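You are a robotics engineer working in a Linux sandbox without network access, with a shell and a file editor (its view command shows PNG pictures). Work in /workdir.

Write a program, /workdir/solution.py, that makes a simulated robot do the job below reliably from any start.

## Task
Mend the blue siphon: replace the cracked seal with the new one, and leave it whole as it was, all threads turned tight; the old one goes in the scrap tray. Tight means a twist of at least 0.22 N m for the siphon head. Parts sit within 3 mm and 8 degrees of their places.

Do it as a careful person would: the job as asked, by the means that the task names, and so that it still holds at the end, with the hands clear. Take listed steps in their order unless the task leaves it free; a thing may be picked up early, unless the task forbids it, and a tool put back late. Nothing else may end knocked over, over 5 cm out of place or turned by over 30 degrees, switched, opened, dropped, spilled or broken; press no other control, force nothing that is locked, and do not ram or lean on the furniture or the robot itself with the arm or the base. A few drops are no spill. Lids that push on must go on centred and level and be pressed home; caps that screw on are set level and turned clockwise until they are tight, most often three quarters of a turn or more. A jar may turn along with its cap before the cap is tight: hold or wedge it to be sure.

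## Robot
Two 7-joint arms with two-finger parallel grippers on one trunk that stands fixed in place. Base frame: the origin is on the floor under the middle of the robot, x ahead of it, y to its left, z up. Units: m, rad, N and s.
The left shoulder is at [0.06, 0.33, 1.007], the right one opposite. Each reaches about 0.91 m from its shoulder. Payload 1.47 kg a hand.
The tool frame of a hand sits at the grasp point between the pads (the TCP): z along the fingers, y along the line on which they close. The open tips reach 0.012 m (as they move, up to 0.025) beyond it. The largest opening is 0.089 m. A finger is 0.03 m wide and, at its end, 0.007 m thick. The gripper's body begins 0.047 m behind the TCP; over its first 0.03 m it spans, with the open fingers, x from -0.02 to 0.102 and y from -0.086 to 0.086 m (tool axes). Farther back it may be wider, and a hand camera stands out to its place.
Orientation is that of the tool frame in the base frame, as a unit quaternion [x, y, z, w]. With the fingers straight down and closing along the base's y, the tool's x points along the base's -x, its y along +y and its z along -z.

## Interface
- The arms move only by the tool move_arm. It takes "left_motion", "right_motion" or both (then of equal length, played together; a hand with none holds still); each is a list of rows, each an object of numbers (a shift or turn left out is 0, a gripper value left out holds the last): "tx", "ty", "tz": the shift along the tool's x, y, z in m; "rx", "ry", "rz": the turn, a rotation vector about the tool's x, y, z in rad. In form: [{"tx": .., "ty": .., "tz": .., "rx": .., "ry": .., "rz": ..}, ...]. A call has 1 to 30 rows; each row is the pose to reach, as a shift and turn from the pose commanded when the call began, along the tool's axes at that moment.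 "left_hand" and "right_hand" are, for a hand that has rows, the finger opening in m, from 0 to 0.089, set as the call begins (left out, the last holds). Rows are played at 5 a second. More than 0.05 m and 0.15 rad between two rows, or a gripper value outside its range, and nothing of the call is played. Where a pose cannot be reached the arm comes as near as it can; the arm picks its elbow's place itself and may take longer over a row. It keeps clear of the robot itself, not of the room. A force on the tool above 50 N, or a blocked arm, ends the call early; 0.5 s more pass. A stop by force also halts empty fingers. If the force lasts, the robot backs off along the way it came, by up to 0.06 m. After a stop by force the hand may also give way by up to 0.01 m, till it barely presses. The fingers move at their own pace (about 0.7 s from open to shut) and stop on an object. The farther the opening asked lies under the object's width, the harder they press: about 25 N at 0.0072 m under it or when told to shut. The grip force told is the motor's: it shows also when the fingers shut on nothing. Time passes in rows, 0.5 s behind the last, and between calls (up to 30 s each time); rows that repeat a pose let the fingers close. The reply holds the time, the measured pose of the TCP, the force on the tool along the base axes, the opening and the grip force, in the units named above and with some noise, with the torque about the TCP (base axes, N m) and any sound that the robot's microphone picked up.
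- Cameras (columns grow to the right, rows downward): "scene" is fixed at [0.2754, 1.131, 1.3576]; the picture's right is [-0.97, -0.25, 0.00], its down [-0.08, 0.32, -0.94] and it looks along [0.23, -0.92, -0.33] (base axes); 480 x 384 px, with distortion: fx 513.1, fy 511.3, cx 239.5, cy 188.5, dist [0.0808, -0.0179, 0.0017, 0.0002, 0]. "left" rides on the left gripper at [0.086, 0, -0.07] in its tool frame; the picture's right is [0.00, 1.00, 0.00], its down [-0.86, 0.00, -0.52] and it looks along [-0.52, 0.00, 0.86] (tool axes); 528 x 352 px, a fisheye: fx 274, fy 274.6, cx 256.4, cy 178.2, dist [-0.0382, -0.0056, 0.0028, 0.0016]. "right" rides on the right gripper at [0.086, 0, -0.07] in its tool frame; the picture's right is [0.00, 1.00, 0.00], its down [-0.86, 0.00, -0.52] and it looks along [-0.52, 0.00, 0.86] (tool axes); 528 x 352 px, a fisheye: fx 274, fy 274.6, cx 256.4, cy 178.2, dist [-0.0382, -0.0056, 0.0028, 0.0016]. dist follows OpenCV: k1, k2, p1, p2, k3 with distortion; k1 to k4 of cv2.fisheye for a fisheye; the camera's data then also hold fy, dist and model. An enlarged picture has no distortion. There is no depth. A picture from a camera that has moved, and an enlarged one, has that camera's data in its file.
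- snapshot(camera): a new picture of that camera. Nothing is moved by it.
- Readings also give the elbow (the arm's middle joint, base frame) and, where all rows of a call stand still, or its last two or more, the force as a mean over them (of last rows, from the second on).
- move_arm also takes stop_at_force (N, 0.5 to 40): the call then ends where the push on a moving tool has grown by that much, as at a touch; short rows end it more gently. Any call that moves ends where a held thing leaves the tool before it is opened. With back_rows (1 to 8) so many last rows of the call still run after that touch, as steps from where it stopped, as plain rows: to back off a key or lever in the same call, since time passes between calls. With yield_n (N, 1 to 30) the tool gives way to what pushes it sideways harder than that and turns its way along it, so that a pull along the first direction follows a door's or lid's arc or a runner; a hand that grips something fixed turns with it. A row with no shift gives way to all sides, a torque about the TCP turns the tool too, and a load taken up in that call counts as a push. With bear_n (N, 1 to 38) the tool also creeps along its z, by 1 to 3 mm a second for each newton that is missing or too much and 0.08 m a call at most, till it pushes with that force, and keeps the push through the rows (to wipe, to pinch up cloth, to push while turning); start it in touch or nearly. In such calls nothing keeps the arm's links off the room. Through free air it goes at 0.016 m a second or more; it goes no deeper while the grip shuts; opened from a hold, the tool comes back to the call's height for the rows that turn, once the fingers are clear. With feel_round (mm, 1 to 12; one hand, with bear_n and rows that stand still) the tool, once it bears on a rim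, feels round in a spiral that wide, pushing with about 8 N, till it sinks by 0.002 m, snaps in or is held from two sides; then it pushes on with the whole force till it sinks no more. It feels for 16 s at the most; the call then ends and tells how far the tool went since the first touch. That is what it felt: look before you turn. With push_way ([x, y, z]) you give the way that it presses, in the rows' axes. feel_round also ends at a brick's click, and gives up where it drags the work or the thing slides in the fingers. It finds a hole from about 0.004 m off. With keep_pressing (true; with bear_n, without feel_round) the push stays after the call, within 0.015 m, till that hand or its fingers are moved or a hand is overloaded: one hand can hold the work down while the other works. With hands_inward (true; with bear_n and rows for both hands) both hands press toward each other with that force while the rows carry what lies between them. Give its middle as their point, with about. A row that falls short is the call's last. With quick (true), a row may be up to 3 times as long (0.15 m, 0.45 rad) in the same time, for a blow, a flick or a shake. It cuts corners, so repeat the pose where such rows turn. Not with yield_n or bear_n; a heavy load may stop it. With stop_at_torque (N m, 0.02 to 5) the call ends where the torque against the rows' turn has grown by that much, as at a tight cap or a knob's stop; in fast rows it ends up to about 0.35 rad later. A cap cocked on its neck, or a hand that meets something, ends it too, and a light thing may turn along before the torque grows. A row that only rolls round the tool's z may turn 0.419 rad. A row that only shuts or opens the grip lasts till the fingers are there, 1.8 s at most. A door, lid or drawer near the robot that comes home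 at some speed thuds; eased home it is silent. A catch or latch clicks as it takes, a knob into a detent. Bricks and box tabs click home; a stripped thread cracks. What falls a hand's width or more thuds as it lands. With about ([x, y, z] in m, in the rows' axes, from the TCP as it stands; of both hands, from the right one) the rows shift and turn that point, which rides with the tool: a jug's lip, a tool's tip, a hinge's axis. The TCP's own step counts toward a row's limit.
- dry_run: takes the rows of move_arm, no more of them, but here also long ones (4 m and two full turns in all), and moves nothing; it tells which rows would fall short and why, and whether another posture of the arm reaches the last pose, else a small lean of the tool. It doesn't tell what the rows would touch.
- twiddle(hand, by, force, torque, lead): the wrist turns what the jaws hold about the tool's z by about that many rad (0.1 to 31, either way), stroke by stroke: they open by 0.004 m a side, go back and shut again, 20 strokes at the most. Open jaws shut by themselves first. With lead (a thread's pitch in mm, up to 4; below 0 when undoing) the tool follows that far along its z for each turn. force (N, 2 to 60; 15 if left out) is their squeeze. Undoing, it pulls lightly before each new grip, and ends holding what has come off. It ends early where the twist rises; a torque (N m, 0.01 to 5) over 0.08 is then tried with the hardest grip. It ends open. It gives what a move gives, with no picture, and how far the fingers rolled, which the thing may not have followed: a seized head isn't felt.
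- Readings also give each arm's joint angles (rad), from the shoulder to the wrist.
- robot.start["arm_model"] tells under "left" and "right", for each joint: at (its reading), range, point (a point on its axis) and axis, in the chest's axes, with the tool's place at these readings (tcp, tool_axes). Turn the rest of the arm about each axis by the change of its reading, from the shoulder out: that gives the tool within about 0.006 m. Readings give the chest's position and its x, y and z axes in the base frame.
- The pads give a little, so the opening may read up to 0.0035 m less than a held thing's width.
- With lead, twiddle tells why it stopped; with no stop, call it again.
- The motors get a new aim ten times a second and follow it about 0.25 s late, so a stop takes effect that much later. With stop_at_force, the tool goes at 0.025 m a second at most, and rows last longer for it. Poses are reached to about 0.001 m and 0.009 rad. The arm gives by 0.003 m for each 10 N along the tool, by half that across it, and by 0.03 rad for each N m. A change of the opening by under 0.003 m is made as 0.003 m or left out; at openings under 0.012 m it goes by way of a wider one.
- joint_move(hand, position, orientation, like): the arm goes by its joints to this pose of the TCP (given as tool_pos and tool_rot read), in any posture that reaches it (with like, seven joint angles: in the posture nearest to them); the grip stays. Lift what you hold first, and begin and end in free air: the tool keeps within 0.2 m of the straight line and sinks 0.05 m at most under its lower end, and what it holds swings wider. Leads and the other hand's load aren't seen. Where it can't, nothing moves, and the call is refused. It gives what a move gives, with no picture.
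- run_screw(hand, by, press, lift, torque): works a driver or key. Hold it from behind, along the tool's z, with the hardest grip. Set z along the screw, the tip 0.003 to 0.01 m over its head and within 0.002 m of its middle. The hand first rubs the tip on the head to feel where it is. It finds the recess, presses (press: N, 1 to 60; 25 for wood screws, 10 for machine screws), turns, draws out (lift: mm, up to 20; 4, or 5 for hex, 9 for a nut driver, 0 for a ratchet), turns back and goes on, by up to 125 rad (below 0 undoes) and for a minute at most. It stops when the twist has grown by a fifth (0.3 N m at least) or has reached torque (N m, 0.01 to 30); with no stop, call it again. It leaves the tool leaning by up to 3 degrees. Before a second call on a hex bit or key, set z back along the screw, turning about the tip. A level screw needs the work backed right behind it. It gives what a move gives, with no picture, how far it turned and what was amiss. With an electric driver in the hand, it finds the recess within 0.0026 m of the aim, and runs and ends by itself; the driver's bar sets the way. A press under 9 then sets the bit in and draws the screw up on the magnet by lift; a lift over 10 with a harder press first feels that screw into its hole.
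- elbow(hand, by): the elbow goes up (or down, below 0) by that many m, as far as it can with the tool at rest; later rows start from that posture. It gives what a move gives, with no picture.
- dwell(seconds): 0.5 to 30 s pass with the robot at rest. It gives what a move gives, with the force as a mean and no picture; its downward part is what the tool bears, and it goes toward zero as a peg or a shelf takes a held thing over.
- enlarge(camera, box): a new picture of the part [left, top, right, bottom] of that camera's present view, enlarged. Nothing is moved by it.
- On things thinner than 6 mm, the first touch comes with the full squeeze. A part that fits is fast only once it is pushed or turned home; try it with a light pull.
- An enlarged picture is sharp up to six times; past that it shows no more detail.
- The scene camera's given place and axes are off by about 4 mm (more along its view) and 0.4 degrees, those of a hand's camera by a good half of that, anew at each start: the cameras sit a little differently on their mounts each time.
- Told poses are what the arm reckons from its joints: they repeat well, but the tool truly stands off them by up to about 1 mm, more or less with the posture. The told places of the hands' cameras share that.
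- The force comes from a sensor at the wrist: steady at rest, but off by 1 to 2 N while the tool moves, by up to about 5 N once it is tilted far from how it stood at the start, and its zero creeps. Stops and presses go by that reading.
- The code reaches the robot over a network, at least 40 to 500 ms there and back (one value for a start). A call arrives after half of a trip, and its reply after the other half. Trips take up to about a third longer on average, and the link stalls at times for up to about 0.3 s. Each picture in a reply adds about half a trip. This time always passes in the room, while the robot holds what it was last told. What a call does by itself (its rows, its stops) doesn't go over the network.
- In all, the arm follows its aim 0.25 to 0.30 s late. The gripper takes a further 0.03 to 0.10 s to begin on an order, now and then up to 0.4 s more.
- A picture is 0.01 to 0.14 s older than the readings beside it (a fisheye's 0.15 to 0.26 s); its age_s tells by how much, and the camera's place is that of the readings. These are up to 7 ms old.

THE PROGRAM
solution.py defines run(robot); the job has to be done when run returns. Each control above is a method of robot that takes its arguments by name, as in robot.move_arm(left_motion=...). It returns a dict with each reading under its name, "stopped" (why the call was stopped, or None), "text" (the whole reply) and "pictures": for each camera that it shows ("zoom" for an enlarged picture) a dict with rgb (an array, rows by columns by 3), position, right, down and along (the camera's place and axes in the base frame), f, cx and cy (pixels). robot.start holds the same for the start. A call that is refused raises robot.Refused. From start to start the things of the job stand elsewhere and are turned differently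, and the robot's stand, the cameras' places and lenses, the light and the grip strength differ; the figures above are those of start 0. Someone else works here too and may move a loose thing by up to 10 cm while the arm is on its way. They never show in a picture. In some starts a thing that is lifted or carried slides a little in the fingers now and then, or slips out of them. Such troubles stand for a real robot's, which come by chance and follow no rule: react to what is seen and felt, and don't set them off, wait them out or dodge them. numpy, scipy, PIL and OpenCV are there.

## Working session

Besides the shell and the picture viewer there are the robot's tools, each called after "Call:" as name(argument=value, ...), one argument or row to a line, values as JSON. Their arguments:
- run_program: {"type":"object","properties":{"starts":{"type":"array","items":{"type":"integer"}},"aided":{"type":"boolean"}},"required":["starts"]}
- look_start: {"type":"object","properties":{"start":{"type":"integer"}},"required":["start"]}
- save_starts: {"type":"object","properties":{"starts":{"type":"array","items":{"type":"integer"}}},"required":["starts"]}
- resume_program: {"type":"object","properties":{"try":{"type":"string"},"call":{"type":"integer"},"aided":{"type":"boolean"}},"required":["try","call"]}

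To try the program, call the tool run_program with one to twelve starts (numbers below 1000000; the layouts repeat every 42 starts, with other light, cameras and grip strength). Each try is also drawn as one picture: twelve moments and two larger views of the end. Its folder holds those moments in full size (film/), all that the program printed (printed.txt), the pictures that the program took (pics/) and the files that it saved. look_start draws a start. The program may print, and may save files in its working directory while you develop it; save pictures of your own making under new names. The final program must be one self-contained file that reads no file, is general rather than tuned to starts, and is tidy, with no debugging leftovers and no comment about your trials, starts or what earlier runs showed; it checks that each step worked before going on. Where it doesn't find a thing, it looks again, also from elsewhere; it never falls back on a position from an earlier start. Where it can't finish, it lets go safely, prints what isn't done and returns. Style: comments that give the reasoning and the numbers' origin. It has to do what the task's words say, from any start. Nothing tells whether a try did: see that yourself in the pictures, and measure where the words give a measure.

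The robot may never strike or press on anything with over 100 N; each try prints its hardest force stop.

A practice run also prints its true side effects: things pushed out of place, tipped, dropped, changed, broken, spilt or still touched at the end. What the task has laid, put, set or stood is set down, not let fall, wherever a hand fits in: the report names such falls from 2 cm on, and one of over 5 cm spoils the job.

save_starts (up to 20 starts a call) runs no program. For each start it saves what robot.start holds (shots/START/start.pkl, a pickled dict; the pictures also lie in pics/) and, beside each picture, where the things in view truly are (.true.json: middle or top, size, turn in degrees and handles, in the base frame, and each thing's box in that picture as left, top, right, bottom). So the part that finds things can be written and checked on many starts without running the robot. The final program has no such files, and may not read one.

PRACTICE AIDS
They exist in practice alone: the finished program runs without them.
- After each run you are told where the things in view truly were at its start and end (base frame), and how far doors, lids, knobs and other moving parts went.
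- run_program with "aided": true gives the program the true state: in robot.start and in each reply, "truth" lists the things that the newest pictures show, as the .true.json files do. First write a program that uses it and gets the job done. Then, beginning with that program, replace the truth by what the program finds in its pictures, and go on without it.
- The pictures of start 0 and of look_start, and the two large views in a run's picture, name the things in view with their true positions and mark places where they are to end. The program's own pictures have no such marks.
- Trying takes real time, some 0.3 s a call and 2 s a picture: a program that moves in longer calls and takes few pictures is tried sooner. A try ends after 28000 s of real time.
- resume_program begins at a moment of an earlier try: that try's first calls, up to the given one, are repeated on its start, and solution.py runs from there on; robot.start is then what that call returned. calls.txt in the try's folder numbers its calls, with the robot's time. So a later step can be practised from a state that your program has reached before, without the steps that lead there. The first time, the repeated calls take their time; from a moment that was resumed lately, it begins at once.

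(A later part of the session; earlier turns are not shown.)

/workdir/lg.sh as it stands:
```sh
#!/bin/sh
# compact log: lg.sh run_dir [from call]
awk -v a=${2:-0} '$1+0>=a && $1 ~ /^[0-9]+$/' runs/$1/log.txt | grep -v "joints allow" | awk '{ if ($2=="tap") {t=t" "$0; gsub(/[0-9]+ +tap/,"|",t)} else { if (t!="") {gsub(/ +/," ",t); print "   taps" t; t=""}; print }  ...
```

```bash
cd /workdir; ./lg.sh 059_start83 90 260 | head -30; awk '$1>=100 && $1<=125' runs/059_start83/moves.txt | sed 's/ q\[.*el\[[^]]*\]//' | cut -c1-300; echo; ./lg.sh 059_start79 0 200 | head -12;  ./lg.sh 059_start79 215 200 | head
```

```text
107 ! left stopped in row 6 (left hand): the held thing left the tool; the commanded pose is now the measured one [('heard', 'thud')]
108 ! left [('heard', 'thud, thud')]
112 look l head NONE ([0.503, 0.121, 0.025], 93)
115 look l head NONE ([0.503, 0.121, 0.025], 93)
118 scan left head -> []
122 scan left head -> []
126 untwist left [ 3.1 -0.8 -2.1 0.7 -0.7 1.9 2.9] -> [ 0.5 0.7 -0.5 0.7 0.3 1.9 2.6] [ 0.5 -0.7 -0.2]
129 scan left head -> []
132 scan left head -> []
135 scan left head -> []
138 scan left head -> []
143 scan left head -> []
148 scan left head -> []
148 Traceback (most recent call last):
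148 calls 148
100 t211.2 r n4 [0.5464, -0.1729, 0.9651] yaw 85.5 tilt -89.9 F[0.1, 0.9, -0.9] T[0.15, -0.02, 0.04] w0.0756 0.0  []
101 t214.5 r n12 [0.3098, -0.4006, 1.1505] yaw 55.0 tilt -0.3 F[0.0, 0.1, -0.2] T[-0.02, 0.01, 0.0] w0.0756 0.1  []
102 t216.1 l n4 [0.5622, 0.0297, 0.9548] yaw -43.2 tilt -0.1 F[-1.7, 0.3, 3.3] T[0.08, -0.08, 0.0] w0.0489 17.8  []
103 t217.9 l n5 [0.5622, 0.0297, 0.9662] yaw -43.2 tilt -0.1 F[-0.5, 0.0, -0.7] T[0.0, -0.08, 0.0] w0.0489 17.0  []
104 t219.5 l n4 [0.5621, 0.0294, 0.9996] yaw -43.2 tilt -0.1 F[-0.5, -0.3, -0.9] T[0.05, -0.06, 0.0] w0.0489 17.0  []
105 t220.7 l n1 [0.562, 0.0303, 1.0194] yaw -42.7 tilt 0.0 F[-0.5, -0.1, -0.4] T[0.01, -0.08, 0.0] w0.0489 17.3  []
106 t222.8 l n6 [0.5, 0.1599, 1.0186] yaw -41.2 tilt -0.2 F[-0.5, -0.1, -0.6] T[0.02, -0.09, 0.01] w0.0489 16.9  []
107 t224.6 l n7 [0.5003, 0.1604, 0.8974] yaw -41.2 tilt -0.1 F[-0.4, 0.3, 0.3] T[-0.03, -0.07, 0.0] w0.0451 0.0 stopped in row 6 (left hand): the held thing left the tool; the commanded pose is now the measured one [('heard', 'thud')]
108 t226.6 l n6 [0.5003, 0.1597, 0.9483] yaw -41.2 tilt -0.2 F[-0.3, -0.4, 0.2] T[0.06, -0.04, 0.01] w0.0451 0.1  [('heard', 'thud, thud')]
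109 t228.6 l n4 [0.5001, 0.1599, 0.947] yaw -41.2 tilt -0.3 F[0.0, -0.1, 0.4] T[0.02, 0.0, 0.01] w0.0764 0.1  []
110 t230.1 l n3 [0.5413, 0.1243, 0.8563] yaw -41.2 tilt -0.1 F[-0.5, 0.2, 0.1] T[-0.03, -0.08, 0.0] w0.0764 0.1  []
113 t238.5 l n12 [0.4646, 0.1191, 0.8568] yaw -131.3 tilt 0.0 F[-0.3, -0.2, 0.0] T[0.02, -0.03, 0.0] w0.0764 0.0  []
116 t246.8 l n12 [0.5132, 0.1489, 1.0216] yaw -40.9 tilt -0.0 F[-0.2, -0.2, 0.1] T[0.02, -0.05, 0.0] w0.0764 0.0  []
119 t253.5 l n12 [0.5001, 0.1594, 1.0222] yaw -135.4 tilt -0.2 F[-0.4, -0.4, -0.2] T[0.05, -0.07, 0.01] w0.0764 0.1  []
120 t256.7 l n11 [0.488, 0.1711, 1.0224] yaw 138.5 tilt 0.1 F[-0.5, 0.0, -0.2] T[0.02, -0.08, 0.0] w0.0764 0.0  []
123 t263.3 l n12 [0.5897, 0.1595, 1.0214] yaw -127.2 tilt -0.2 F[-0.4, -0.3, -0.3] T[0.05, -0.07, 0.0] w0.0764 0.1  []
124 t266.3 l n11 [0.6836, 0.1486, 1.0225] yaw -41.0 tilt -0.1 F[-0.8, -0.8, 0.2] T[0.09, -0.13, 0.0] w0.0764 0.0  []
125 t268.5 l n3 [0.6373, 0.1624, 1.1283] yaw -41.2 tilt 0.0 F[-0.7, -0.3, 0.2] T[0.04, -0.11, 0.01] w0.0764 0.1  []

6 untwist right [ 3.1 -0.9 -1.7 0.6 -1.1 2. -2.5] -> [ 0.2 0.7 0.4 0.7 -0.3 1.9 -2.7] [ 0.6 0.1 -0.4]
9 look r head yaw -0 [ 606.9 -119. 937. ] y -77.5 lean 0 q [0.64] dg [-1.1 1. -1. ] err [ 0.9 2. -1. ] -78.00 0
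13 look r head yaw -180 [ 603.6 -119. 935.9] y -77.7 lean 0 q [0.56] dg [-3.1 0. -2.1] err [-2.4 2. -2.1] -78.00 0
17 look r head yaw -0 [ 607. -118.7 936.9] y -77.4 lean 0 q [0.64] dg [ 0.3 0.3 -1.1] err [ 1. 2.3 -1.1] -78.00 0
17 calibrate right head -> [None, array([ 1.7, -0.1, -1.6])]
20 look r head yaw -0 [ 605.3 -118.9 938.4] y -77.5 lean 0 q [0.61] dg [-1.4 0.1 0.4] err [-0.7 2.1 0.4] -78.00 0
25 look r head yaw -0 [ 605. -118.9 938.9] y -77.6 lean 0 q [0.62] dg [-0.4 -0.1 0.9] err [-1. 2.1 0.9] -78.00 0
31 look r head yaw -0 [ 604.8 -119.3 938.2] y -77.6 lean 0 q [0.39] dg [-0.4 -0.4 0.2] err [-1.2 1.7 0.2] -78.00 0
43 slip 0.57 -0.26
55 slip 0.65 0.58
67 slip 0.61 -0.31
79 slip 0.69 0.47
216 look r new seal yaw -159 [ 604.3 -118.3 920.9] q [1.0] dg [-0.1 0.2 0.9] err [-0.7 0.7 0.9] -72.00 0
220 lower right -> -0.00
 taps | [0. 0.2] -0.00
225 look r valve yaw -159 [ 603.9 -117.5 935.2] q [1.0] dg [-0.1 0.7 -0.3] err [-1.1 1.5 -0.8] -78.00 0
225 move valve flask -> None
229 look r valve yaw -159 [ 603.9 -117.5 935.1] q [1.0] dg [-0.1 -0. -0.4] err [-1.1 1.5 -0.9] -78.00 0
229 Traceback (most recent call last):
229 calls 229
```

```bash
cd /workdir; ls; wc -l src/*.py; cat build.sh; nproc
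```

```text
build.sh
cs.py
data.py
dev.py
e1.py
e10.py
e11.py
e2.py
e3.py
e4.py
e5.py
e6.py
e7.py
e8.py
e9.py
ed.py
geo.py
lg.sh
mk.sh
mkresume.py
mont.py
my
old
pics
probe.py
runs
shots
solution.py
src
start0
t1.py
t10.py
t11.py
t12.py
t13.py
t14.py
t15.py
t16.py
t17.py
t18.py
t19.py
t2.py
t20.py
t21.py
t22.py
t23.py
t24.py
t25.py
t3.py
t4.py
t5.py
t6.py
t7.py
t8.py
t9.py
tab.py
toy.py
toy2.py
   114 src/hooks.py
    68 src/hooks_v1.py
   150 src/p1_base.py
   149 src/p2_view.py
   169 src/p3_fine.py
   238 src/p4_arm.py
   828 src/p5_job.py
    16 src/x.py
    65 src/x_b.py
    46 src/x_c.py
    78 src/x_eng.py
    13 src/x_feel.py
    20 src/x_tol.py
  1954 total
cd /workdir && cat src/p1_base.py src/p2_view.py src/p3_fine.py src/p4_arm.py src/p5_job.py ${1:+src/$1} > solution.py && python3 -c "import ast;ast.parse(open('/workdir/solution.py').read())"
2
```

```bash
cd /workdir; cat src/p1_base.py src/p2_view.py
```

```text
"""Mend the blue siphon: swap its cracked seal for the new one.

The head is unscrewed and set aside, the brass valve that stands in the seal is set aside, the cracked seal
goes into the scrap tray, and the siphon is put together again as its instruction board shows: seal (stem
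down), valve, head. One hand holds the flask's neck while the other turns the head.

Lengths are in m, angles in rad, places in the base frame unless a comment says otherwise.
"""
from collections import namedtuple
from contextlib import suppress
from dataclasses import dataclass, replace
from itertools import product

import cv2
import numpy as np
from scipy.spatial.transform import Rotation

DEG = np.pi / 180
UP = np.array([0.0, 0.0, 1.0])


class Unfinished(Exception):
    """The job can't be taken any further; the message says why."""


class Dropped(Exception):
    """A part has slipped out of the fingers."""


def wrap(angle):
    return (angle + np.pi) % (2 * np.pi) - np.pi


def heading(angle):
    return np.array([np.cos(angle), np.sin(angle)])


def bearing(vector):
    return np.arctan2(vector[1], vector[0])


def yaw_of(axes):
    """The turn about the vertical of a frame whose y axis is about level."""
    return np.arctan2(-axes[0, 1], axes[1, 1])


def at(xy, z):
    """Points with these ground coordinates at height z."""
    xy = np.asarray(xy, float)[..., :2]
    xy, z = np.broadcast_arrays(xy, np.asarray(z, float)[..., None])
    return np.concatenate([xy, z[..., :1]], axis=-1)


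def apart(a, b):
    return float(np.hypot(a[0] - b[0], a[1] - b[1]))


# ---------------------------------------------------------------------------------------------------------
# The things. Their sizes are measured on enlarged pictures of them; their places are always looked up.
# ---------------------------------------------------------------------------------------------------------
TABLE = 0.74                      # height of the table top
LINER = TABLE + 0.004             # and of the floors of the dish and the tray
FLASK_RADIUS = 0.042
NECK_GRIP = TABLE + 0.145         # the neck is bare from 0.126 to 0.163 up, and a finger is 0.03 wide
NECK_WIDTH = 0.042
PITCH = 0.003                     # of the head's thread
THREAD = 1074 * DEG               # from where the thread starts to where the head is tight
LOOSE = PITCH * THREAD / (2 * np.pi)        # so it stands this much higher on the thread's start


def turned(*profile):
    """The corners of a round piece, from pairs of radius and height in mm."""
    circle = heading(np.arange(0, 360, 7.5) * DEG).T
    return np.concatenate([at(radius * circle, height) for radius, height in profile]) / 1000


def bar(width, *profile):
    """The corners of a flat piece, from its side view in mm."""
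    return np.array([(x, side * width / 2, z) for x, z in profile for side in (-1, 1)]) / 1000


@dataclass(eq=False)
class Thing:
    """Heights count from the thing's foot, except seat. The head's x axis points along its spout."""
    name: str
    shape: dict             # convex pieces, listed under the tone that sets them off from their surroundings
    radius: float
    top: float              # height of the edge by which it is located
    face: dict = None       # all that shows of it from above, where that isn't its shape
    yaws: tuple = (0,)      # the turns (degrees) at which it looks different
    leans: tuple = ()       # the leans (degrees) at which to look for it when it doesn't stand upright
    seat: float = 0.0       # height of its foot when it is home in the flask
    catch: float = 0.0      # it stops more than this short of its seat when it lands on the edge there
    band: float = 0.0       # the height at which it is gripped
    width: float = 0.0      # what the opening reads on it, lightly gripped
    gape: float = 0.0       # the opening on the way down

    def corners(self):
        return np.concatenate([piece for pieces in self.shape.values() for piece in pieces] + [np.zeros((1, 3))])


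HEAD = Thing("head", {"red": [bar(13.6, (1.7, 70.4), (-51.3, 63.9), (-51, 59.5), (3.5, 65.3)),
                              bar(13.6, (-51.3, 63.9), (-56.8, 53.9), (-55.5, 51.6), (-51, 59.5))],
                      "grey": [turned((24.3, 20), (24.3, 49), (23.4, 54), (22.3, 58), (19.5, 61), (10, 65))]},
             radius=0.026, top=0.052, yaws=range(0, 360, 10), leans=(-30, -15, 15, 30),
             seat=TABLE + 0.163, catch=0.005, band=0.0235, width=0.0488, gape=0.076)
VALVE = Thing("valve", {"yellow": [turned((5.2, 0), (5.9, 2), (5.9, 6)), turned((10.2, 6), (10.2, 17.9), (4, 19.6)),
                                   turned((4, 19), (4, 25))]},
              radius=0.0105, top=0.018, face={"yellow": [turned((10.35, 17), (10.35, 17.8))]}, leans=(20, 53, 90, 133),
              seat=TABLE + 0.183, catch=0.0035, band=0.012, width=0.0208, gape=0.044)
NEW_SEAL = Thing("new seal", {"red": [turned((10.5, 0), (10.5, 7)), turned((16.8, 7), (16.8, 17.5))]},
                 radius=0.017, top=0.018, leans=(20, 47, 90, 180),
                 seat=TABLE + 0.171, catch=0.005, band=0.012, width=0.0315, gape=0.052)
OLD_SEAL = replace(NEW_SEAL, name="cracked seal", shape={"dark": NEW_SEAL.shape["red"]})
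# The neck is located by the black hole in the floor of its bore, which is sharper than its chamfered rim.
NECK = Thing("flask", {"bright": [turned((19.55, 14.5), (19.55, 15))]}, radius=0.02, top=0.0058,
             face={"dark": [turned((3.9, 5.7), (3.9, 5.8))]}, seat=HEAD.seat)
TRAY = Thing("scrap tray", {"yellow": [bar(100, (-50, 27), (-50, 28), (50, 28), (50, 27))]},
             radius=0.071, top=0.028, yaws=range(0, 90, 5))
MENDED = [NECK, NEW_SEAL, VALVE, HEAD]          # from the bottom up


class Lie(namedtuple("Lie", "foot axes")):
    """How a thing lies: the place of its foot, and its axes."""

    def place(self, points):
        return self.foot + np.asarray(points) @ self.axes.T

    def shifted(self, by):
        return Lie(self.foot + by, self.axes)

    @property
    def upright(self):
        return self.axes[2, 2] > np.cos(8 * DEG)


def resting(thing, xy, floor, yaw=0.0, lean=0.0):
    """The lie that leans toward yaw, with the gripped band over xy and the lowest corner on the floor."""
    axes = Rotation.from_euler("yz", [lean, yaw]).as_matrix()
    return Lie(at(xy[:2] - thing.band * axes[:2, 2], floor - (thing.corners() @ axes[2]).min()), axes)


def middle(thing, lie):
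    return lie.place(thing.band * UP)


def floor_of(thing, lie):
    return lie.place(thing.corners())[:, 2].min()


# ---------------------------------------------------------------------------------------------------------
# Pictures
# ---------------------------------------------------------------------------------------------------------
# Hue range (degrees) and saturation range of each paint. Sun and shade change a paint's brightness tenfold
# but these only a little, so brightness is left out.
PAINTS = {
    "red": (-20, 21, 0.60, 1.0),
    "yellow": (33, 57, 0.60, 1.0),
    "flask": (198, 234, 0.66, 1.0),
    "table": (183, 226, 0.20, 0.66),
}


def paint_mask(rgb, paint):
    hue, saturation, value = cv2.split(cv2.cvtColor(rgb.astype(np.float32) / 255, cv2.COLOR_RGB2HSV))
    low, high, pale, deep = PAINTS[paint]
    # Below 4 % of full brightness the grain decides the hue.
    return ((hue - low) % 360 <= high - low) & (saturation >= pale) & (saturation <= deep) & (value > 0.04)


class View:
    """A picture with its camera. shift corrects the camera's told place."""

    def __init__(self, picture, shift=(0.0, 0.0, 0.0)):
        self.picture = picture
        self.rgb = np.asarray(picture["rgb"])
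        self.position = np.array(picture["position"], float) + shift
        u, _, vt = np.linalg.svd(np.array([picture["right"], picture["down"], picture["along"]], float).T)
        self.axes = u @ vt

    def project(self, points):
        """Pixels of points; those behind the camera come out far outside the picture."""
        x, y, z = np.moveaxis((np.asarray(points, float) - self.position) @ self.axes, -1, 0)
        model, k = self.picture.get("model"), self.picture.get("dist")
        if model == "fisheye":
            r = np.hypot(x, y) + 1e-12
            t = np.arctan2(r, z)
            scale = t * (1 + k[0] * t**2 + k[1] * t**4 + k[2] * t**6 + k[3] * t**8) / r
            u, v, valid = x * scale, y * scale, t < 1.0          # the lens goes black beyond 1 rad
        else:
            valid = z > 0.5 * np.hypot(x, y)
            u, v = x / np.where(valid, z, 1), y / np.where(valid, z, 1)
            if model == "radial":
                r2 = u * u + v * v
                gain = 1 + k[0] * r2 + k[1] * r2**2 + k[4] * r2**3
                u, v = (u * gain + 2 * k[2] * u * v + k[3] * (r2 + 2 * u * u),
                        v * gain + k[2] * (r2 + 2 * v * v) + 2 * k[3] * u * v)
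        f = self.picture["f"]
        pixels = np.stack([f * u + self.picture["cx"], self.picture.get("fy", f) * v + self.picture["cy"]], -1)
        return np.where(valid[..., None], pixels, -1e3)

    def sees(self, points):
        pixels = self.project(points)
        return ((pixels >= 0) & (pixels <= np.array(self.rgb.shape[1::-1]) - 1)).all(-1)

    def sample(self, points, image=None):
        """Values of the picture, or of an image made from it, at a 2-d array of points; 0 where unseen."""
        image = self.rgb if image is None else image
        pixels = self.project(points).astype(np.float32)
        return cv2.remap(image.astype(np.float32), pixels[..., 0], pixels[..., 1], cv2.INTER_LINEAR)

    def share(self, paint, points):
        return self.sample(points, paint_mask(self.rgb, paint))


def square(centre, half, cell):
    """Ground coordinates of a square of cells: x grows along the first index, y along the second."""
    steps = np.arange(-half, half + cell / 2, cell)
    return np.stack(np.meshgrid(centre[0] + steps, centre[1] + steps, indexing="ij"), -1)


def ring_mean(image, inner, outer, cell):
    """For each cell, the image's mean between two distances from it."""
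    distance = np.linalg.norm(square((0, 0), np.ceil(outer / cell) * cell, cell), axis=-1)
    kernel = ((distance >= inner) & (distance <= outer)).astype(np.float32)
    return cv2.filter2D(image.astype(np.float32), -1, kernel / kernel.sum(), borderType=cv2.BORDER_CONSTANT)


def peak(score, cells):
    index = np.unravel_index(np.argmax(score), score.shape)
    return cells[index], float(score[index])


# ---------------------------------------------------------------------------------------------------------
# Finding things from afar. Each view is laid onto level planes; a thing lies where the views agree.
# ---------------------------------------------------------------------------------------------------------
CELL = 0.004
FIELD = square((0.58, 0.0), 0.42, CELL)         # all of the table that the arms can reach


def spot_flask(views):
    """The flask's axis: deep blue fills its body in every view, and ends at its sides."""
    score = np.zeros(FIELD.shape[:2])
    for view in views:
        blue = paint_mask(view.rgb, "flask")
        away = FIELD - view.position[:2]
        across = away[..., ::-1] * [-1, 1] / (np.linalg.norm(away, axis=-1, keepdims=True) + 1e-9)
        weights = {-0.055: -0.5, -0.03: 1, 0.0: 1, 0.03: 1, 0.055: -0.5}
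        heights = (0.03, 0.05, 0.07, 0.09)
        seen = sum(weight * view.sample(at(FIELD + offset * across, TABLE + z), blue)
                   for offset, weight in weights.items() for z in heights) / (3 * len(heights))
        # The root favours a place that all views support over one that a single view fills.
        score += np.sqrt(np.clip(seen, 0, 1))
    place, best = peak(cv2.GaussianBlur(score, (0, 0), 1.5), FIELD)
    return place if best > 1.15 else None


def bare_table(views, flask):
    """Cells that show the table's paint in a view that isn't looking at them through the flask."""
    votes = np.zeros(FIELD.shape[:2])
    for view in views:
        hidden = np.zeros(votes.shape, bool)
        for z in np.arange(0.0, 0.14, 0.02):
            crossing = FIELD + (view.position[:2] - FIELD) * z / (view.position[2] - TABLE)
            hidden |= np.linalg.norm(crossing - flask, axis=-1) < FLASK_RADIUS + 0.008
        votes += (view.share("table", at(FIELD, TABLE)) > 0.5) & ~hidden
    bare = cv2.morphologyEx((votes > 0).astype(np.uint8), cv2.MORPH_OPEN, np.ones((3, 3), np.uint8))
    labels = cv2.connectedComponents(bare, connectivity=4)[1]
    around = labels[(np.linalg.norm(FIELD - flask, axis=-1) < 0.15) & (bare > 0)]
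    return labels == np.bincount(around).argmax() if around.size else bare > 0


def spot_board(bare):
    """The x of the instruction board's foot: behind it, only narrow strips of the table show."""
    widths = bare.sum(axis=1)
    rows = np.flatnonzero(widths > 0.4 * widths.max())
    return FIELD[rows[-1], 0, 0] - 0.02          # the board may stand askew by that much


def spot_tray(views, bare):
    """The middle of the yellow tray, which is 0.1 wide and 0.028 high."""
    yellow = [view.share("yellow", at(FIELD, TABLE + 0.014)) for view in views]
    agreed = np.minimum(sum(yellow), 2) / 2
    score = ring_mean(agreed, 0, 0.05, CELL) - ring_mean(agreed, 0.07, 0.085, CELL)
    place, best = peak(score * (ring_mean(bare, 0.07, 0.1, CELL) > 0.2), FIELD)
    return place if best > 0.4 else None


def spot_new_seal(views, bare):
    """A red ring at table level, seen twice. The board's red drawings have no table around them."""
    scores = []
    for view in views:
        red = view.share("red", at(FIELD, TABLE + 0.016))
        scores.append(np.clip(ring_mean(red, 0, 0.017, CELL) - 2 * ring_mean(red, 0.028, 0.04, CELL), 0, 1))
    second = np.sort(scores, axis=0)[-2]
    place, best = peak(second * (ring_mean(bare, 0.05, 0.1, CELL) > 0.2), FIELD)
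    return place if best > 0.3 else None
```

```bash
cd /workdir; cat src/p5_job.py | head -420
```

```text
# ---------------------------------------------------------------------------------------------------------
# The work place: where things are, and how the hands get about among them
# ---------------------------------------------------------------------------------------------------------
# A part is carried with the opening asked this far under its width: 16 N on metal, 6 N on rubber. Fingers
# asked to shut farther would snap after a part that slips, and shoot it away like a cherry stone.
PINCH = 0.003
CLAMP = 0.01            # the full force, for turning the head and holding the flask against that
HOVER = 0.04            # the hand stops this far above a grip or a set-down
BITE = 0.004            # the finger tips reach this far past a part's band: 0.002 short of what it sits in
# Where a thing lies in the tool frame when it is measured: 13 degrees off straight below the camera, which is
# as near as the picture's edge allows. A wrong height then shifts the result by under a quarter of itself.
SIGHT = np.array([0.055, 0.0, 0.065])


def has_heading(part, lie):
    """Whether the part, as it lies, has to be gripped at certain yaws only."""
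    return part is HEAD or abs(lie.axes[2, 2]) < np.cos(8 * DEG)


def endwise(axis):
    """Whether the fingers close along a part whose axis in the tool frame is this."""
    return abs(axis[1]) > 0.7


def grip_pose(part, lie, yaw, tilt):
    """The pose that has the part's band between the finger tips, with their lower corner clear."""
    along, band = tool_axes(yaw, tilt)[:, 2], middle(part, lie)
    tips = band + BITE * along
    lowest = band[2] - BITE
    if not lie.upright and band[2] < TABLE + 0.1:
        lowest = floor_of(part, lie) + 0.001
    tips[2] = max(tips[2], lowest + 0.015 * abs(np.sin(tilt)))      # a finger is 0.03 wide
    return Pose(tips - tip_length(part.width) * along, yaw, tilt)


class Bench:
    def __init__(self, robot):
        self.robot = robot
        self.arms = [Arm(robot, "left"), Arm(robot, "right")]
        self.lies = {}              # by thing; a part in a hand has none
        self.stack = [NECK, OLD_SEAL, VALVE, HEAD]      # what is home in the flask, from the bottom up
        self.dish = None
        self.bare = None            # the cells of FIELD where nothing stands
        self.board = None
        self.failed_grips = []      # place and yaw of each

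    @property
    def flask(self):
        return self.lies[NECK].foot[:2]

    def survey(self):
        """Find flask, tray and new seal roughly: in the first pictures, else in more from other places."""
        views = [View(picture) for picture in self.robot.start["pictures"].values()]
        for x, y in ((None, None), (0.42, 0.3), (0.33, 0.36), (0.52, 0.22)):
            if x:
                views = [View(self.robot.snapshot(camera="scene")["pictures"]["scene"])]
                for arm in self.arms:
                    pos = np.array([x, y * arm.sign, 1.22])
                    arm.go(arm.within_reach(Pose(pos, arm.wound(pos, bearing([0.7 - x, -y * arm.sign])), 0.0)))
                    views.append(arm.snapshot())
            flask = spot_flask(views)
            if flask is None:
                continue
            self.bare = bare_table(views, flask)
            tray, self.dish = spot_tray(views, self.bare), spot_new_seal(views, self.bare)
            if tray is not None and self.dish is not None:
                self.board = spot_board(self.bare)
                self.lies = {thing: resting(thing, flask, thing.seat) for thing in self.stack}
                self.lies[TRAY] = resting(TRAY, tray, TABLE)
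                self.lies[NEW_SEAL] = resting(NEW_SEAL, self.dish, LINER)
                return
        raise Unfinished("the siphon, the new seal or the scrap tray is nowhere to be seen")

    def support(self, point):
        """What a part at this point is on."""
        if point[2] > TABLE + 0.1:
            return "flask"
        if apart(point, self.lies[TRAY].foot) < 0.05:
            return "tray"
        return "dish" if apart(point, self.dish) < 0.04 else "table"

    def columns(self, *skipped):
        """What the hands have to keep clear of."""
        things = [("table", Column(np.zeros(2), 2.0, 0.0, TABLE)),
                  ("tray", Column(self.lies[TRAY].foot[:2], TRAY.radius, TABLE, TABLE + TRAY.top)),
                  ("dish", Column(self.dish, 0.061, TABLE, TABLE + 0.012))]
        things += [("flask", Column(self.flask, radius, TABLE, TABLE + top))
                   for radius, top in ((0.044, 0.1), (0.033, 0.117), (0.022, 0.178))]
        for part in (HEAD, VALVE, OLD_SEAL, NEW_SEAL):
            if part in self.lies:
                lie = self.lies[part]
                heights = lie.place(part.corners())[:, 2]
                things.append((part, Column(middle(part, lie)[:2], part.radius, heights.min(), heights.max())))
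                if part is HEAD:        # lever and spout stand out by 0.06, on opposite sides
                    things += [(part, Column(lie.place([x, 0, 0.04])[:2], 0.012, heights.min() + 0.02, heights.max()))
                               for x in (-0.05, -0.033, 0.033, 0.05)]
        return [column for name, column in things if name not in skipped]

    # Getting about ---------------------------------------------------------------------------------------

    def cross(self, arm, goal):
        """Go to a pose: straight if the way is clear, else up, across and down, no higher than needed."""
        balls, columns, start = hand_balls(arm.opening, arm.load), self.columns(), arm.pose
        # A load goes up and down straight, clear of whatever stands round its place.
        for level in (max if arm.load else min)(start.pos[2], goal.pos[2]) + np.arange(0, 0.4, 0.01):
            # Turning a hand that is tilted far would flip its wrist over, so it tilts only at the ends.
            corners = [arm.within_reach(Pose(at(end.pos, max(level, end.pos[2])), end.yaw, min(end.tilt, 20 * DEG)))
                       for end in (start, goal)]
            way = [arm.within_reach(between(*corners, share)) for share in np.linspace(0, 1, 30)]
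            if clearance(way, balls, columns, self.board).min() > 0.015:
                break
        detours = [corner for corner, end in zip(corners, (start, goal))
                   if np.linalg.norm(corner.pos - end.pos) > 0.004 or corner.tilt < end.tilt]
        for leg in detours + [goal]:
            stopped = arm.go(leg, step=0.025 if arm.load else 0.04)
            if stopped:
                return stopped
        return None

    def travel(self, arm, goal):
        """Arrive at a pose with room left in the joints."""
        start = arm.pose
        stopped = self.cross(arm, goal)
        if stopped == FELL_SHORT or arm.twisted:
            for pose in (arm.pose, start, self.rest_pose(arm)):
                # At this height a load that sinks by 0.05 in the swing still passes over the siphon.
                if not self.cross(arm, arm.within_reach(Pose(at(pose.pos, 1.13), pose.yaw, 0.0))):
                    with suppress(self.robot.Refused):
                        arm.untwist()
                        break
            stopped = self.cross(arm, goal)
        if stopped:
            raise Unfinished(f"the {arm.side} arm was stopped on its way: {stopped}")

    @staticmethod
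    def rest_pose(arm):
        """Out of the other hand's way, with the camera toward the work."""
        pos = np.array([0.31, 0.40 * arm.sign, 1.15])
        return Pose(pos, arm.wound(pos, -55 * DEG * arm.sign), 0.0)

    def parked(self, arm):
        return apart(arm.pose.pos, self.rest_pose(arm).pos) < 0.01

    def park(self, arm):
        if not self.parked(arm):
            self.travel(arm, self.rest_pose(arm))

    def other(self, arm):
        return self.arms[arm is self.arms[0]]

    def stances(self, arm, part, lie, tilt, yaws=None):
        """Pairs of cost and pose, the best first, with which this arm can hold the part as it lies."""
        band = middle(part, lie)
        if yaws is None:
            yaws = np.arange(*arm.yaw_range(band), 10 * DEG)
        if not len(yaws):
            return []
        poses = [grip_pose(part, lie, yaw, tilt) for yaw in yaws]
        touched = [part, self.support(band), "table"] + (self.stack if self.support(band) == "flask" else [])
        body = clearance(poses, hand_balls(part.gape, tips=False), self.columns(part), self.board)
        # The tips may come closer than the body: they go down by feel, and the columns round off square things.
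        tips = clearance(poses, hand_balls(part.gape), self.columns(*touched), self.board)
        slack = np.array([min(arm.slack(pose), arm.slack(raised(pose, HOVER))) for pose in poses])
        # A centimetre less room or reach than is comfortable weighs as much as a whole turn of the wrist.
        cost = (100 * np.maximum(0.03 - np.minimum(body, tips), 0) + 100 * np.maximum(0.02 - slack, 0)
                + np.abs(np.array(yaws) - arm.pose.yaw) / (2 * np.pi))
        # A grip that has failed here before comes after all others.
        for xy, yaw in self.failed_grips:
            cost += 100 * (apart(xy, band) < 0.01) * (np.abs(np.sin(np.array(yaws) - yaw)) < 0.3)
        return [(cost[i], poses[i]) for i in np.argsort(cost) if body[i] > 0.003 and slack[i] > 0.006]

    # Measuring -------------------------------------------------------------------------------------------

    def look_poses(self, arm, point, yaw, radius):
        """The poses that have the point on the line of SIGHT, from as near as there is room, yaw's first."""
        balls, columns = hand_balls(arm.opening, arm.load), self.columns()
        low, high = arm.yaw_range(point, 15 * DEG)
        yaws = sorted(np.arange(low + (yaw - low) % (10 * DEG), high, 10 * DEG), key=lambda y: abs(y - yaw))
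        best = []
        # A tilted hand reaches farther. At SIGHT itself, the picture's edge lies 0.045 from the point.
        for tilt, distance in product((0, 13, 26, 39), (1.0, 1.4, 1.8, 2.2)):
            sight = CAMERA + distance * max(1.0, radius / 0.045) * (SIGHT - CAMERA)
            poses = [Pose(point - tool_axes(y, tilt * DEG) @ sight, y, tilt * DEG) for y in yaws]
            gaps = clearance(poses, balls, columns, self.board)
            poses = [pose for pose, gap in zip(poses, gaps) if gap > 0.012 and arm.slack(pose) > 0.006]
            best = max(best, poses, key=len)
            if len(best) > 4:
                break
        return best

    def look(self, arm, thing, guess, pose):
        """From this pose: the view, and the thing's lie in it or None."""
        self.travel(arm, pose)
        view = arm.close_up(guess.place(thing.top * UP), 0.075 if thing is HEAD else thing.radius + 0.025)
        return view, recognise(view, thing, guess, 0.035 if thing is HEAD else 0.025)

    def calibrate(self, arm, thing, guess, poses):
        """Find how far the camera is off its told place, from two sides of a thing of known height."""
        pair = max(((a, b) for a in poses for b in poses),
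                   key=lambda pair: abs(wrap(pair[0].yaw - pair[1].yaw)) - 0.1 * abs(pair[1].yaw - poses[0].yaw)
                   - 0.05 * abs(pair[0].yaw - arm.pose.yaw))
        axes, feet = [], []
        for pose in pair:
            lie = self.look(arm, thing, guess, pose)[1]
            if lie is None or not lie.upright:
                return
            axes.append(arm.axes)
            feet.append(lie.foot)
        # The error turns with the hand while the thing stays: feet[i] + axes[i] @ error is the same twice.
        error = np.linalg.solve(np.vstack([(axes[0] - axes[1])[:2], axes[0][2] + axes[1][2]]),
                                np.r_[(feet[1] - feet[0])[:2], 2 * guess.foot[2] - feet[0][2] - feet[1][2]])
        if np.linalg.norm(error) < 0.012:           # any more, and the thing was moved in between
            arm.camera_error = error

    def measure(self, arm, thing, guess, yaw):
        """The thing's lie, if it is near the guess, else None."""
        for _ in range(4):
            poses = self.look_poses(arm, guess.place(thing.top * UP), yaw, thing.radius)
            if not poses:
                return None
            view, lie = self.look(arm, thing, guess, poses[0])
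            if guess.upright and not (lie and lie.upright):
                # Glare or a shadow's edge can spoil one view, so a second one from the side decides.
                side = min(poses, key=lambda pose: abs(abs(pose.yaw - poses[0].yaw) - np.pi / 2))
                second = self.look(arm, thing, guess, side)
                view, lie = second if second[1] else (view, lie)
            if lie is None:
                return None
            lie = levelled(view, thing, lie, floor_of(thing, guess))
            centred = apart(middle(thing, lie), middle(thing, guess)) < 0.008
            if arm.camera_error is None and lie.upright and len(poses) > 4:
                self.calibrate(arm, thing, lie, self.look_poses(arm, lie.place(thing.top * UP), yaw, thing.radius))
            elif centred:
                break
            guess = lie
        return lie

    def scan(self, arm, thing, xy, floor, yaw):
        """The likeliest lies of the thing, up to three, that a wide look around xy shows."""
        point = at(xy, floor + thing.top)
        poses = self.look_poses(arm, point, yaw, 0.1)
        if not poses:
            return []
        self.travel(arm, poses[0])
        view = arm.close_up(point, 0.13 + thing.radius)
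        lies = [resting(thing, xy, floor, yaw * DEG) for yaw in thing.yaws]
        lies += [resting(thing, xy, floor, yaw * DEG, np.pi / 2) for yaw in range(0, 360, 30) if 90 in thing.leans]
        found = []
        for score, lie in match(view, thing.shape, lies, 0.12, count=3):
            xy = middle(thing, lie)[:2]
            if score > 0.5 and all(apart(xy, other.foot) > 0.025 for other in found):
                if floor < TABLE + 0.1 and thing.leans:     # the table's paint round it tells what it lies on
                    ring = at(xy + (thing.radius + 0.009) * heading(np.arange(0, 360, 10) * DEG).T, TABLE)
                    floor = TABLE if view.share("table", ring[None]).mean() > 0.25 else LINER
                found.append(resting(thing, xy, floor))
        return found[:3]

    def guesses(self, arm, thing, yaw):
        """Where to look for a thing: at its place, around that from two sides, then in a ring of fields."""
        last = self.lies[thing]
        yield last
        xy, floor = middle(thing, last)[:2], floor_of(thing, last)
        fields = [(xy, floor, 0.0), (xy, floor, np.pi)]
        if thing is not NECK:
            fields += [(xy, TABLE, 0.0), (xy, TABLE, np.pi)] * bool(floor > TABLE + 0.1)
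            fields += [(xy + 0.17 * heading(angle), TABLE, 0.0) for angle in np.arange(0, 360, 60) * DEG]
        for centre, floor, turn in fields:
            yield from self.scan(arm, thing, centre, floor, arm.wound(at(centre, 0), yaw + turn))

    def find(self, arm, thing, yaw=None):
        """Bring the thing's lie up to date, also where it has been moved or has fallen."""
        yaw = arm.pose.yaw if yaw is None else yaw
        for guess in self.guesses(arm, thing, yaw):
            lie = self.measure(arm, thing, guess, yaw)
            if lie is not None:
                self.lies[thing] = lie
                if thing is NEW_SEAL and abs(lie.foot[2] - LINER) < 0.001 and self.support(lie.foot) == "table":
                    self.dish = lie.foot[:2]        # the dish has been moved with the seal in it
                return lie
        raise Unfinished(f"the {thing.name} is nowhere to be seen")

    def shift_flask(self, by):
        for thing in self.stack:
            self.lies[thing] = self.lies[thing].shifted(at(by, 0.0))

    def find_flask(self, arm, yaw=None):
        """Follow the flask by the uppermost thing that is home in it. Each keeps its own place in its play."""
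        while True:
            thing = self.stack[-1]
            before = self.lies[thing]
            lie = self.find(arm, thing, yaw)
            if lie.upright and abs(lie.foot[2] - before.foot[2]) < 0.001:
                self.shift_flask(lie.foot - before.foot)
                self.lies[thing] = lie
                return
            self.stack.pop()

    def free_spot(self, arm, part, tilt, yaws):
        """Where on the table this arm can set its load down with room all round."""
        room = cv2.distanceTransform(self.bare.astype(np.uint8), cv2.DIST_L2, 5) * CELL
        for column in self.columns("table"):
            room = np.minimum(room, np.linalg.norm(FIELD - column.xy, axis=-1) - column.radius)
        # Room counts up to 0.1; among equals the shorter way from the flask wins.
        score = np.minimum(room, 0.1) - 0.1 * np.linalg.norm(FIELD - self.flask, axis=-1)
        score[room < part.gape / 2 + 0.015] = -1
        options = []
        while len(options) < 6 and score.max() > -1:
            xy, best = peak(score, FIELD)
            score[np.linalg.norm(FIELD - xy, axis=-1) < 0.02] = -1
            stances = self.stances(arm, part, resting(part, xy, TABLE), tilt, yaws(at(xy, TABLE)))
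            options += [(cost - 100 * best, xy, pose.yaw) for cost, pose in stances[:1]]
        if not options:
            raise Unfinished(f"there is no free spot on the table for the {part.name}")
        return min(options, key=lambda option: option[0])[1:]


# ---------------------------------------------------------------------------------------------------------
# The job
# ---------------------------------------------------------------------------------------------------------
def righting_tilt(axis):
    """The hand's tilt at which a part stands upright whose axis in the tool frame is this."""
    return np.arctan2(axis[0], -axis[2])


def table_tilt(axis):
    """The nearest to that at which the camera (below -25 degrees) and the wrist (over 55) stay off the table."""
    return 0.0 if endwise(axis) else np.clip(righting_tilt(axis), -25 * DEG, 55 * DEG)


class Job(Bench):
    def __init__(self, robot):
        super().__init__(robot)
        self.turner = self.holder = None
        self.holding = False        # the holder is at the flask
        self.first_yaw = None       # of the head, as it was found
        self.undone = 0.0           # how far the head is turned back from tight
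        self.tight = False          # the head is back on, and tight

    # Taking ----------------------------------------------------------------------------------------------

    @staticmethod
    def grip_yaws(arm, part, lie):
        """The yaws at which the fingers close between lever and spout, or square to a lying part; None for any."""
        if not has_heading(part, lie):
            return None
        low, high = arm.yaw_range(lie.foot, 12 * DEG)
        step = np.pi if part is HEAD or abs(lie.axes[2, 2]) > 0.3 else np.pi / 2
        return np.arange(low + (yaw_of(lie.axes) - low) % step, high, step)

    def choose_hand(self, part, goal):
        """Pairs of arm and pose, the best first, to take the part so that it can be set down at its goal."""
        lie = self.lies[part]
        target = {"flask": resting(part, self.flask, part.seat), "tray": resting(part, self.lies[TRAY].foot, LINER)}
        tilts = (0, 4, -4, 8, -8, 12, -12, 16, -16, 24, 32) if lie.upright else (0, 12, -12, 20, -20, 25, -25)
        options = []
        for arm in self.arms:
            for tilt in np.array(tilts) * DEG:
                ends = self.stances(arm, part, target[goal], tilt)[:1] if goal in target else [(0.0, None)]
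                for cost, pose in self.stances(arm, part, lie, tilt, self.grip_yaws(arm, part, lie))[:4] * len(ends):
                    cost += ends[0][0] + abs(tilt) / (4 * DEG) + 1.5 * self.parked(arm)
                    axis = tool_axes(pose.yaw, tilt).T @ lie.axes[:, 2]
                    if endwise(axis):       # this only gets it away from something that it has rolled against
                        cost += 60
                    elif goal == "table":   # any lean that the hand can't take out may topple the part again
                        cost += min(abs(righting_tilt(axis) - table_tilt(axis)) / (2 * DEG), 45)
                    options.append((cost, arm, pose))
        return [option[1:] for option in sorted(options, key=lambda option: option[0])]

    def close_on(self, arm, part, pose, squeeze):
        """From above, go down round the part and grip it. Where that fails, go back up."""
        hover, lie = arm.pose, self.lies[part]
        width = part.corners()[:, 2].max() if endwise(arm.axes.T @ lie.axes[:, 2]) else part.width
        # A stop at force takes effect 0.25 s late, so the rows are short.
        if not (arm.go(raised(pose, HOVER / 2), step=0.005, stop_at_force=6)
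                or arm.go(pose, step=0.005, stop_at_force=6)):
            arm.fingers(width - squeeze)
            if not arm.gripping:
                arm.fingers(arm.opening - PINCH)
            if arm.gripping and abs(arm.width - width) < 0.005:
                return True
            arm.fingers(part.gape)
        self.failed_grips.append((middle(part, lie), pose.yaw))
        arm.go(hover, step=0.01)
        return False

    def take(self, arm, part, pose):
        """Measure the part and lift it, with about this pose. False if it isn't as it was thought to be."""
        self.park(self.other(arm))
        if arm.opening != part.gape:
            arm.fingers(part.gape)
        for again in (False, True):
            before = self.lies[part]
            if part in self.stack:
                self.find_flask(arm, pose.yaw)
            elif self.check(arm, part, pose.yaw):
                return False
            lie = self.lies[part]
            turn = wrap(yaw_of(lie.axes) - yaw_of(before.axes)) * has_heading(part, lie)
            if (apart(lie.foot, before.foot) > (0.003 if again else 0.02) or lie.upright != before.upright
                    or abs(turn) > 10 * DEG):
                return False
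            pose = grip_pose(part, lie, pose.yaw + turn, pose.tilt)
            self.travel(arm, raised(pose, HOVER + (0.02 if part is HEAD else 0.0)))
            # It may have been moved while the hand was on its way. If it doesn't show here, but is measured at
            # the same place again, then it was glare that hid it.
            if again or self.still_there(arm, part):
                break
        if not self.close_on(arm, part, pose, PINCH):
            return False
        self.lift(arm, part)
        return True

    def still_there(self, arm, part):
        lie = self.lies[part]
        score, seen = match(arm.close_up(middle(part, lie), part.radius + 0.03), part.shape, [lie], 0.015)[0]
        return score > 0.4 and apart(seen.foot, lie.foot) < 0.006

    def lift(self, arm, part):
        """Draw the gripped part straight up, slowly for as long as it is inside another."""
        arm.hold(part, self.lies.pop(part))
```

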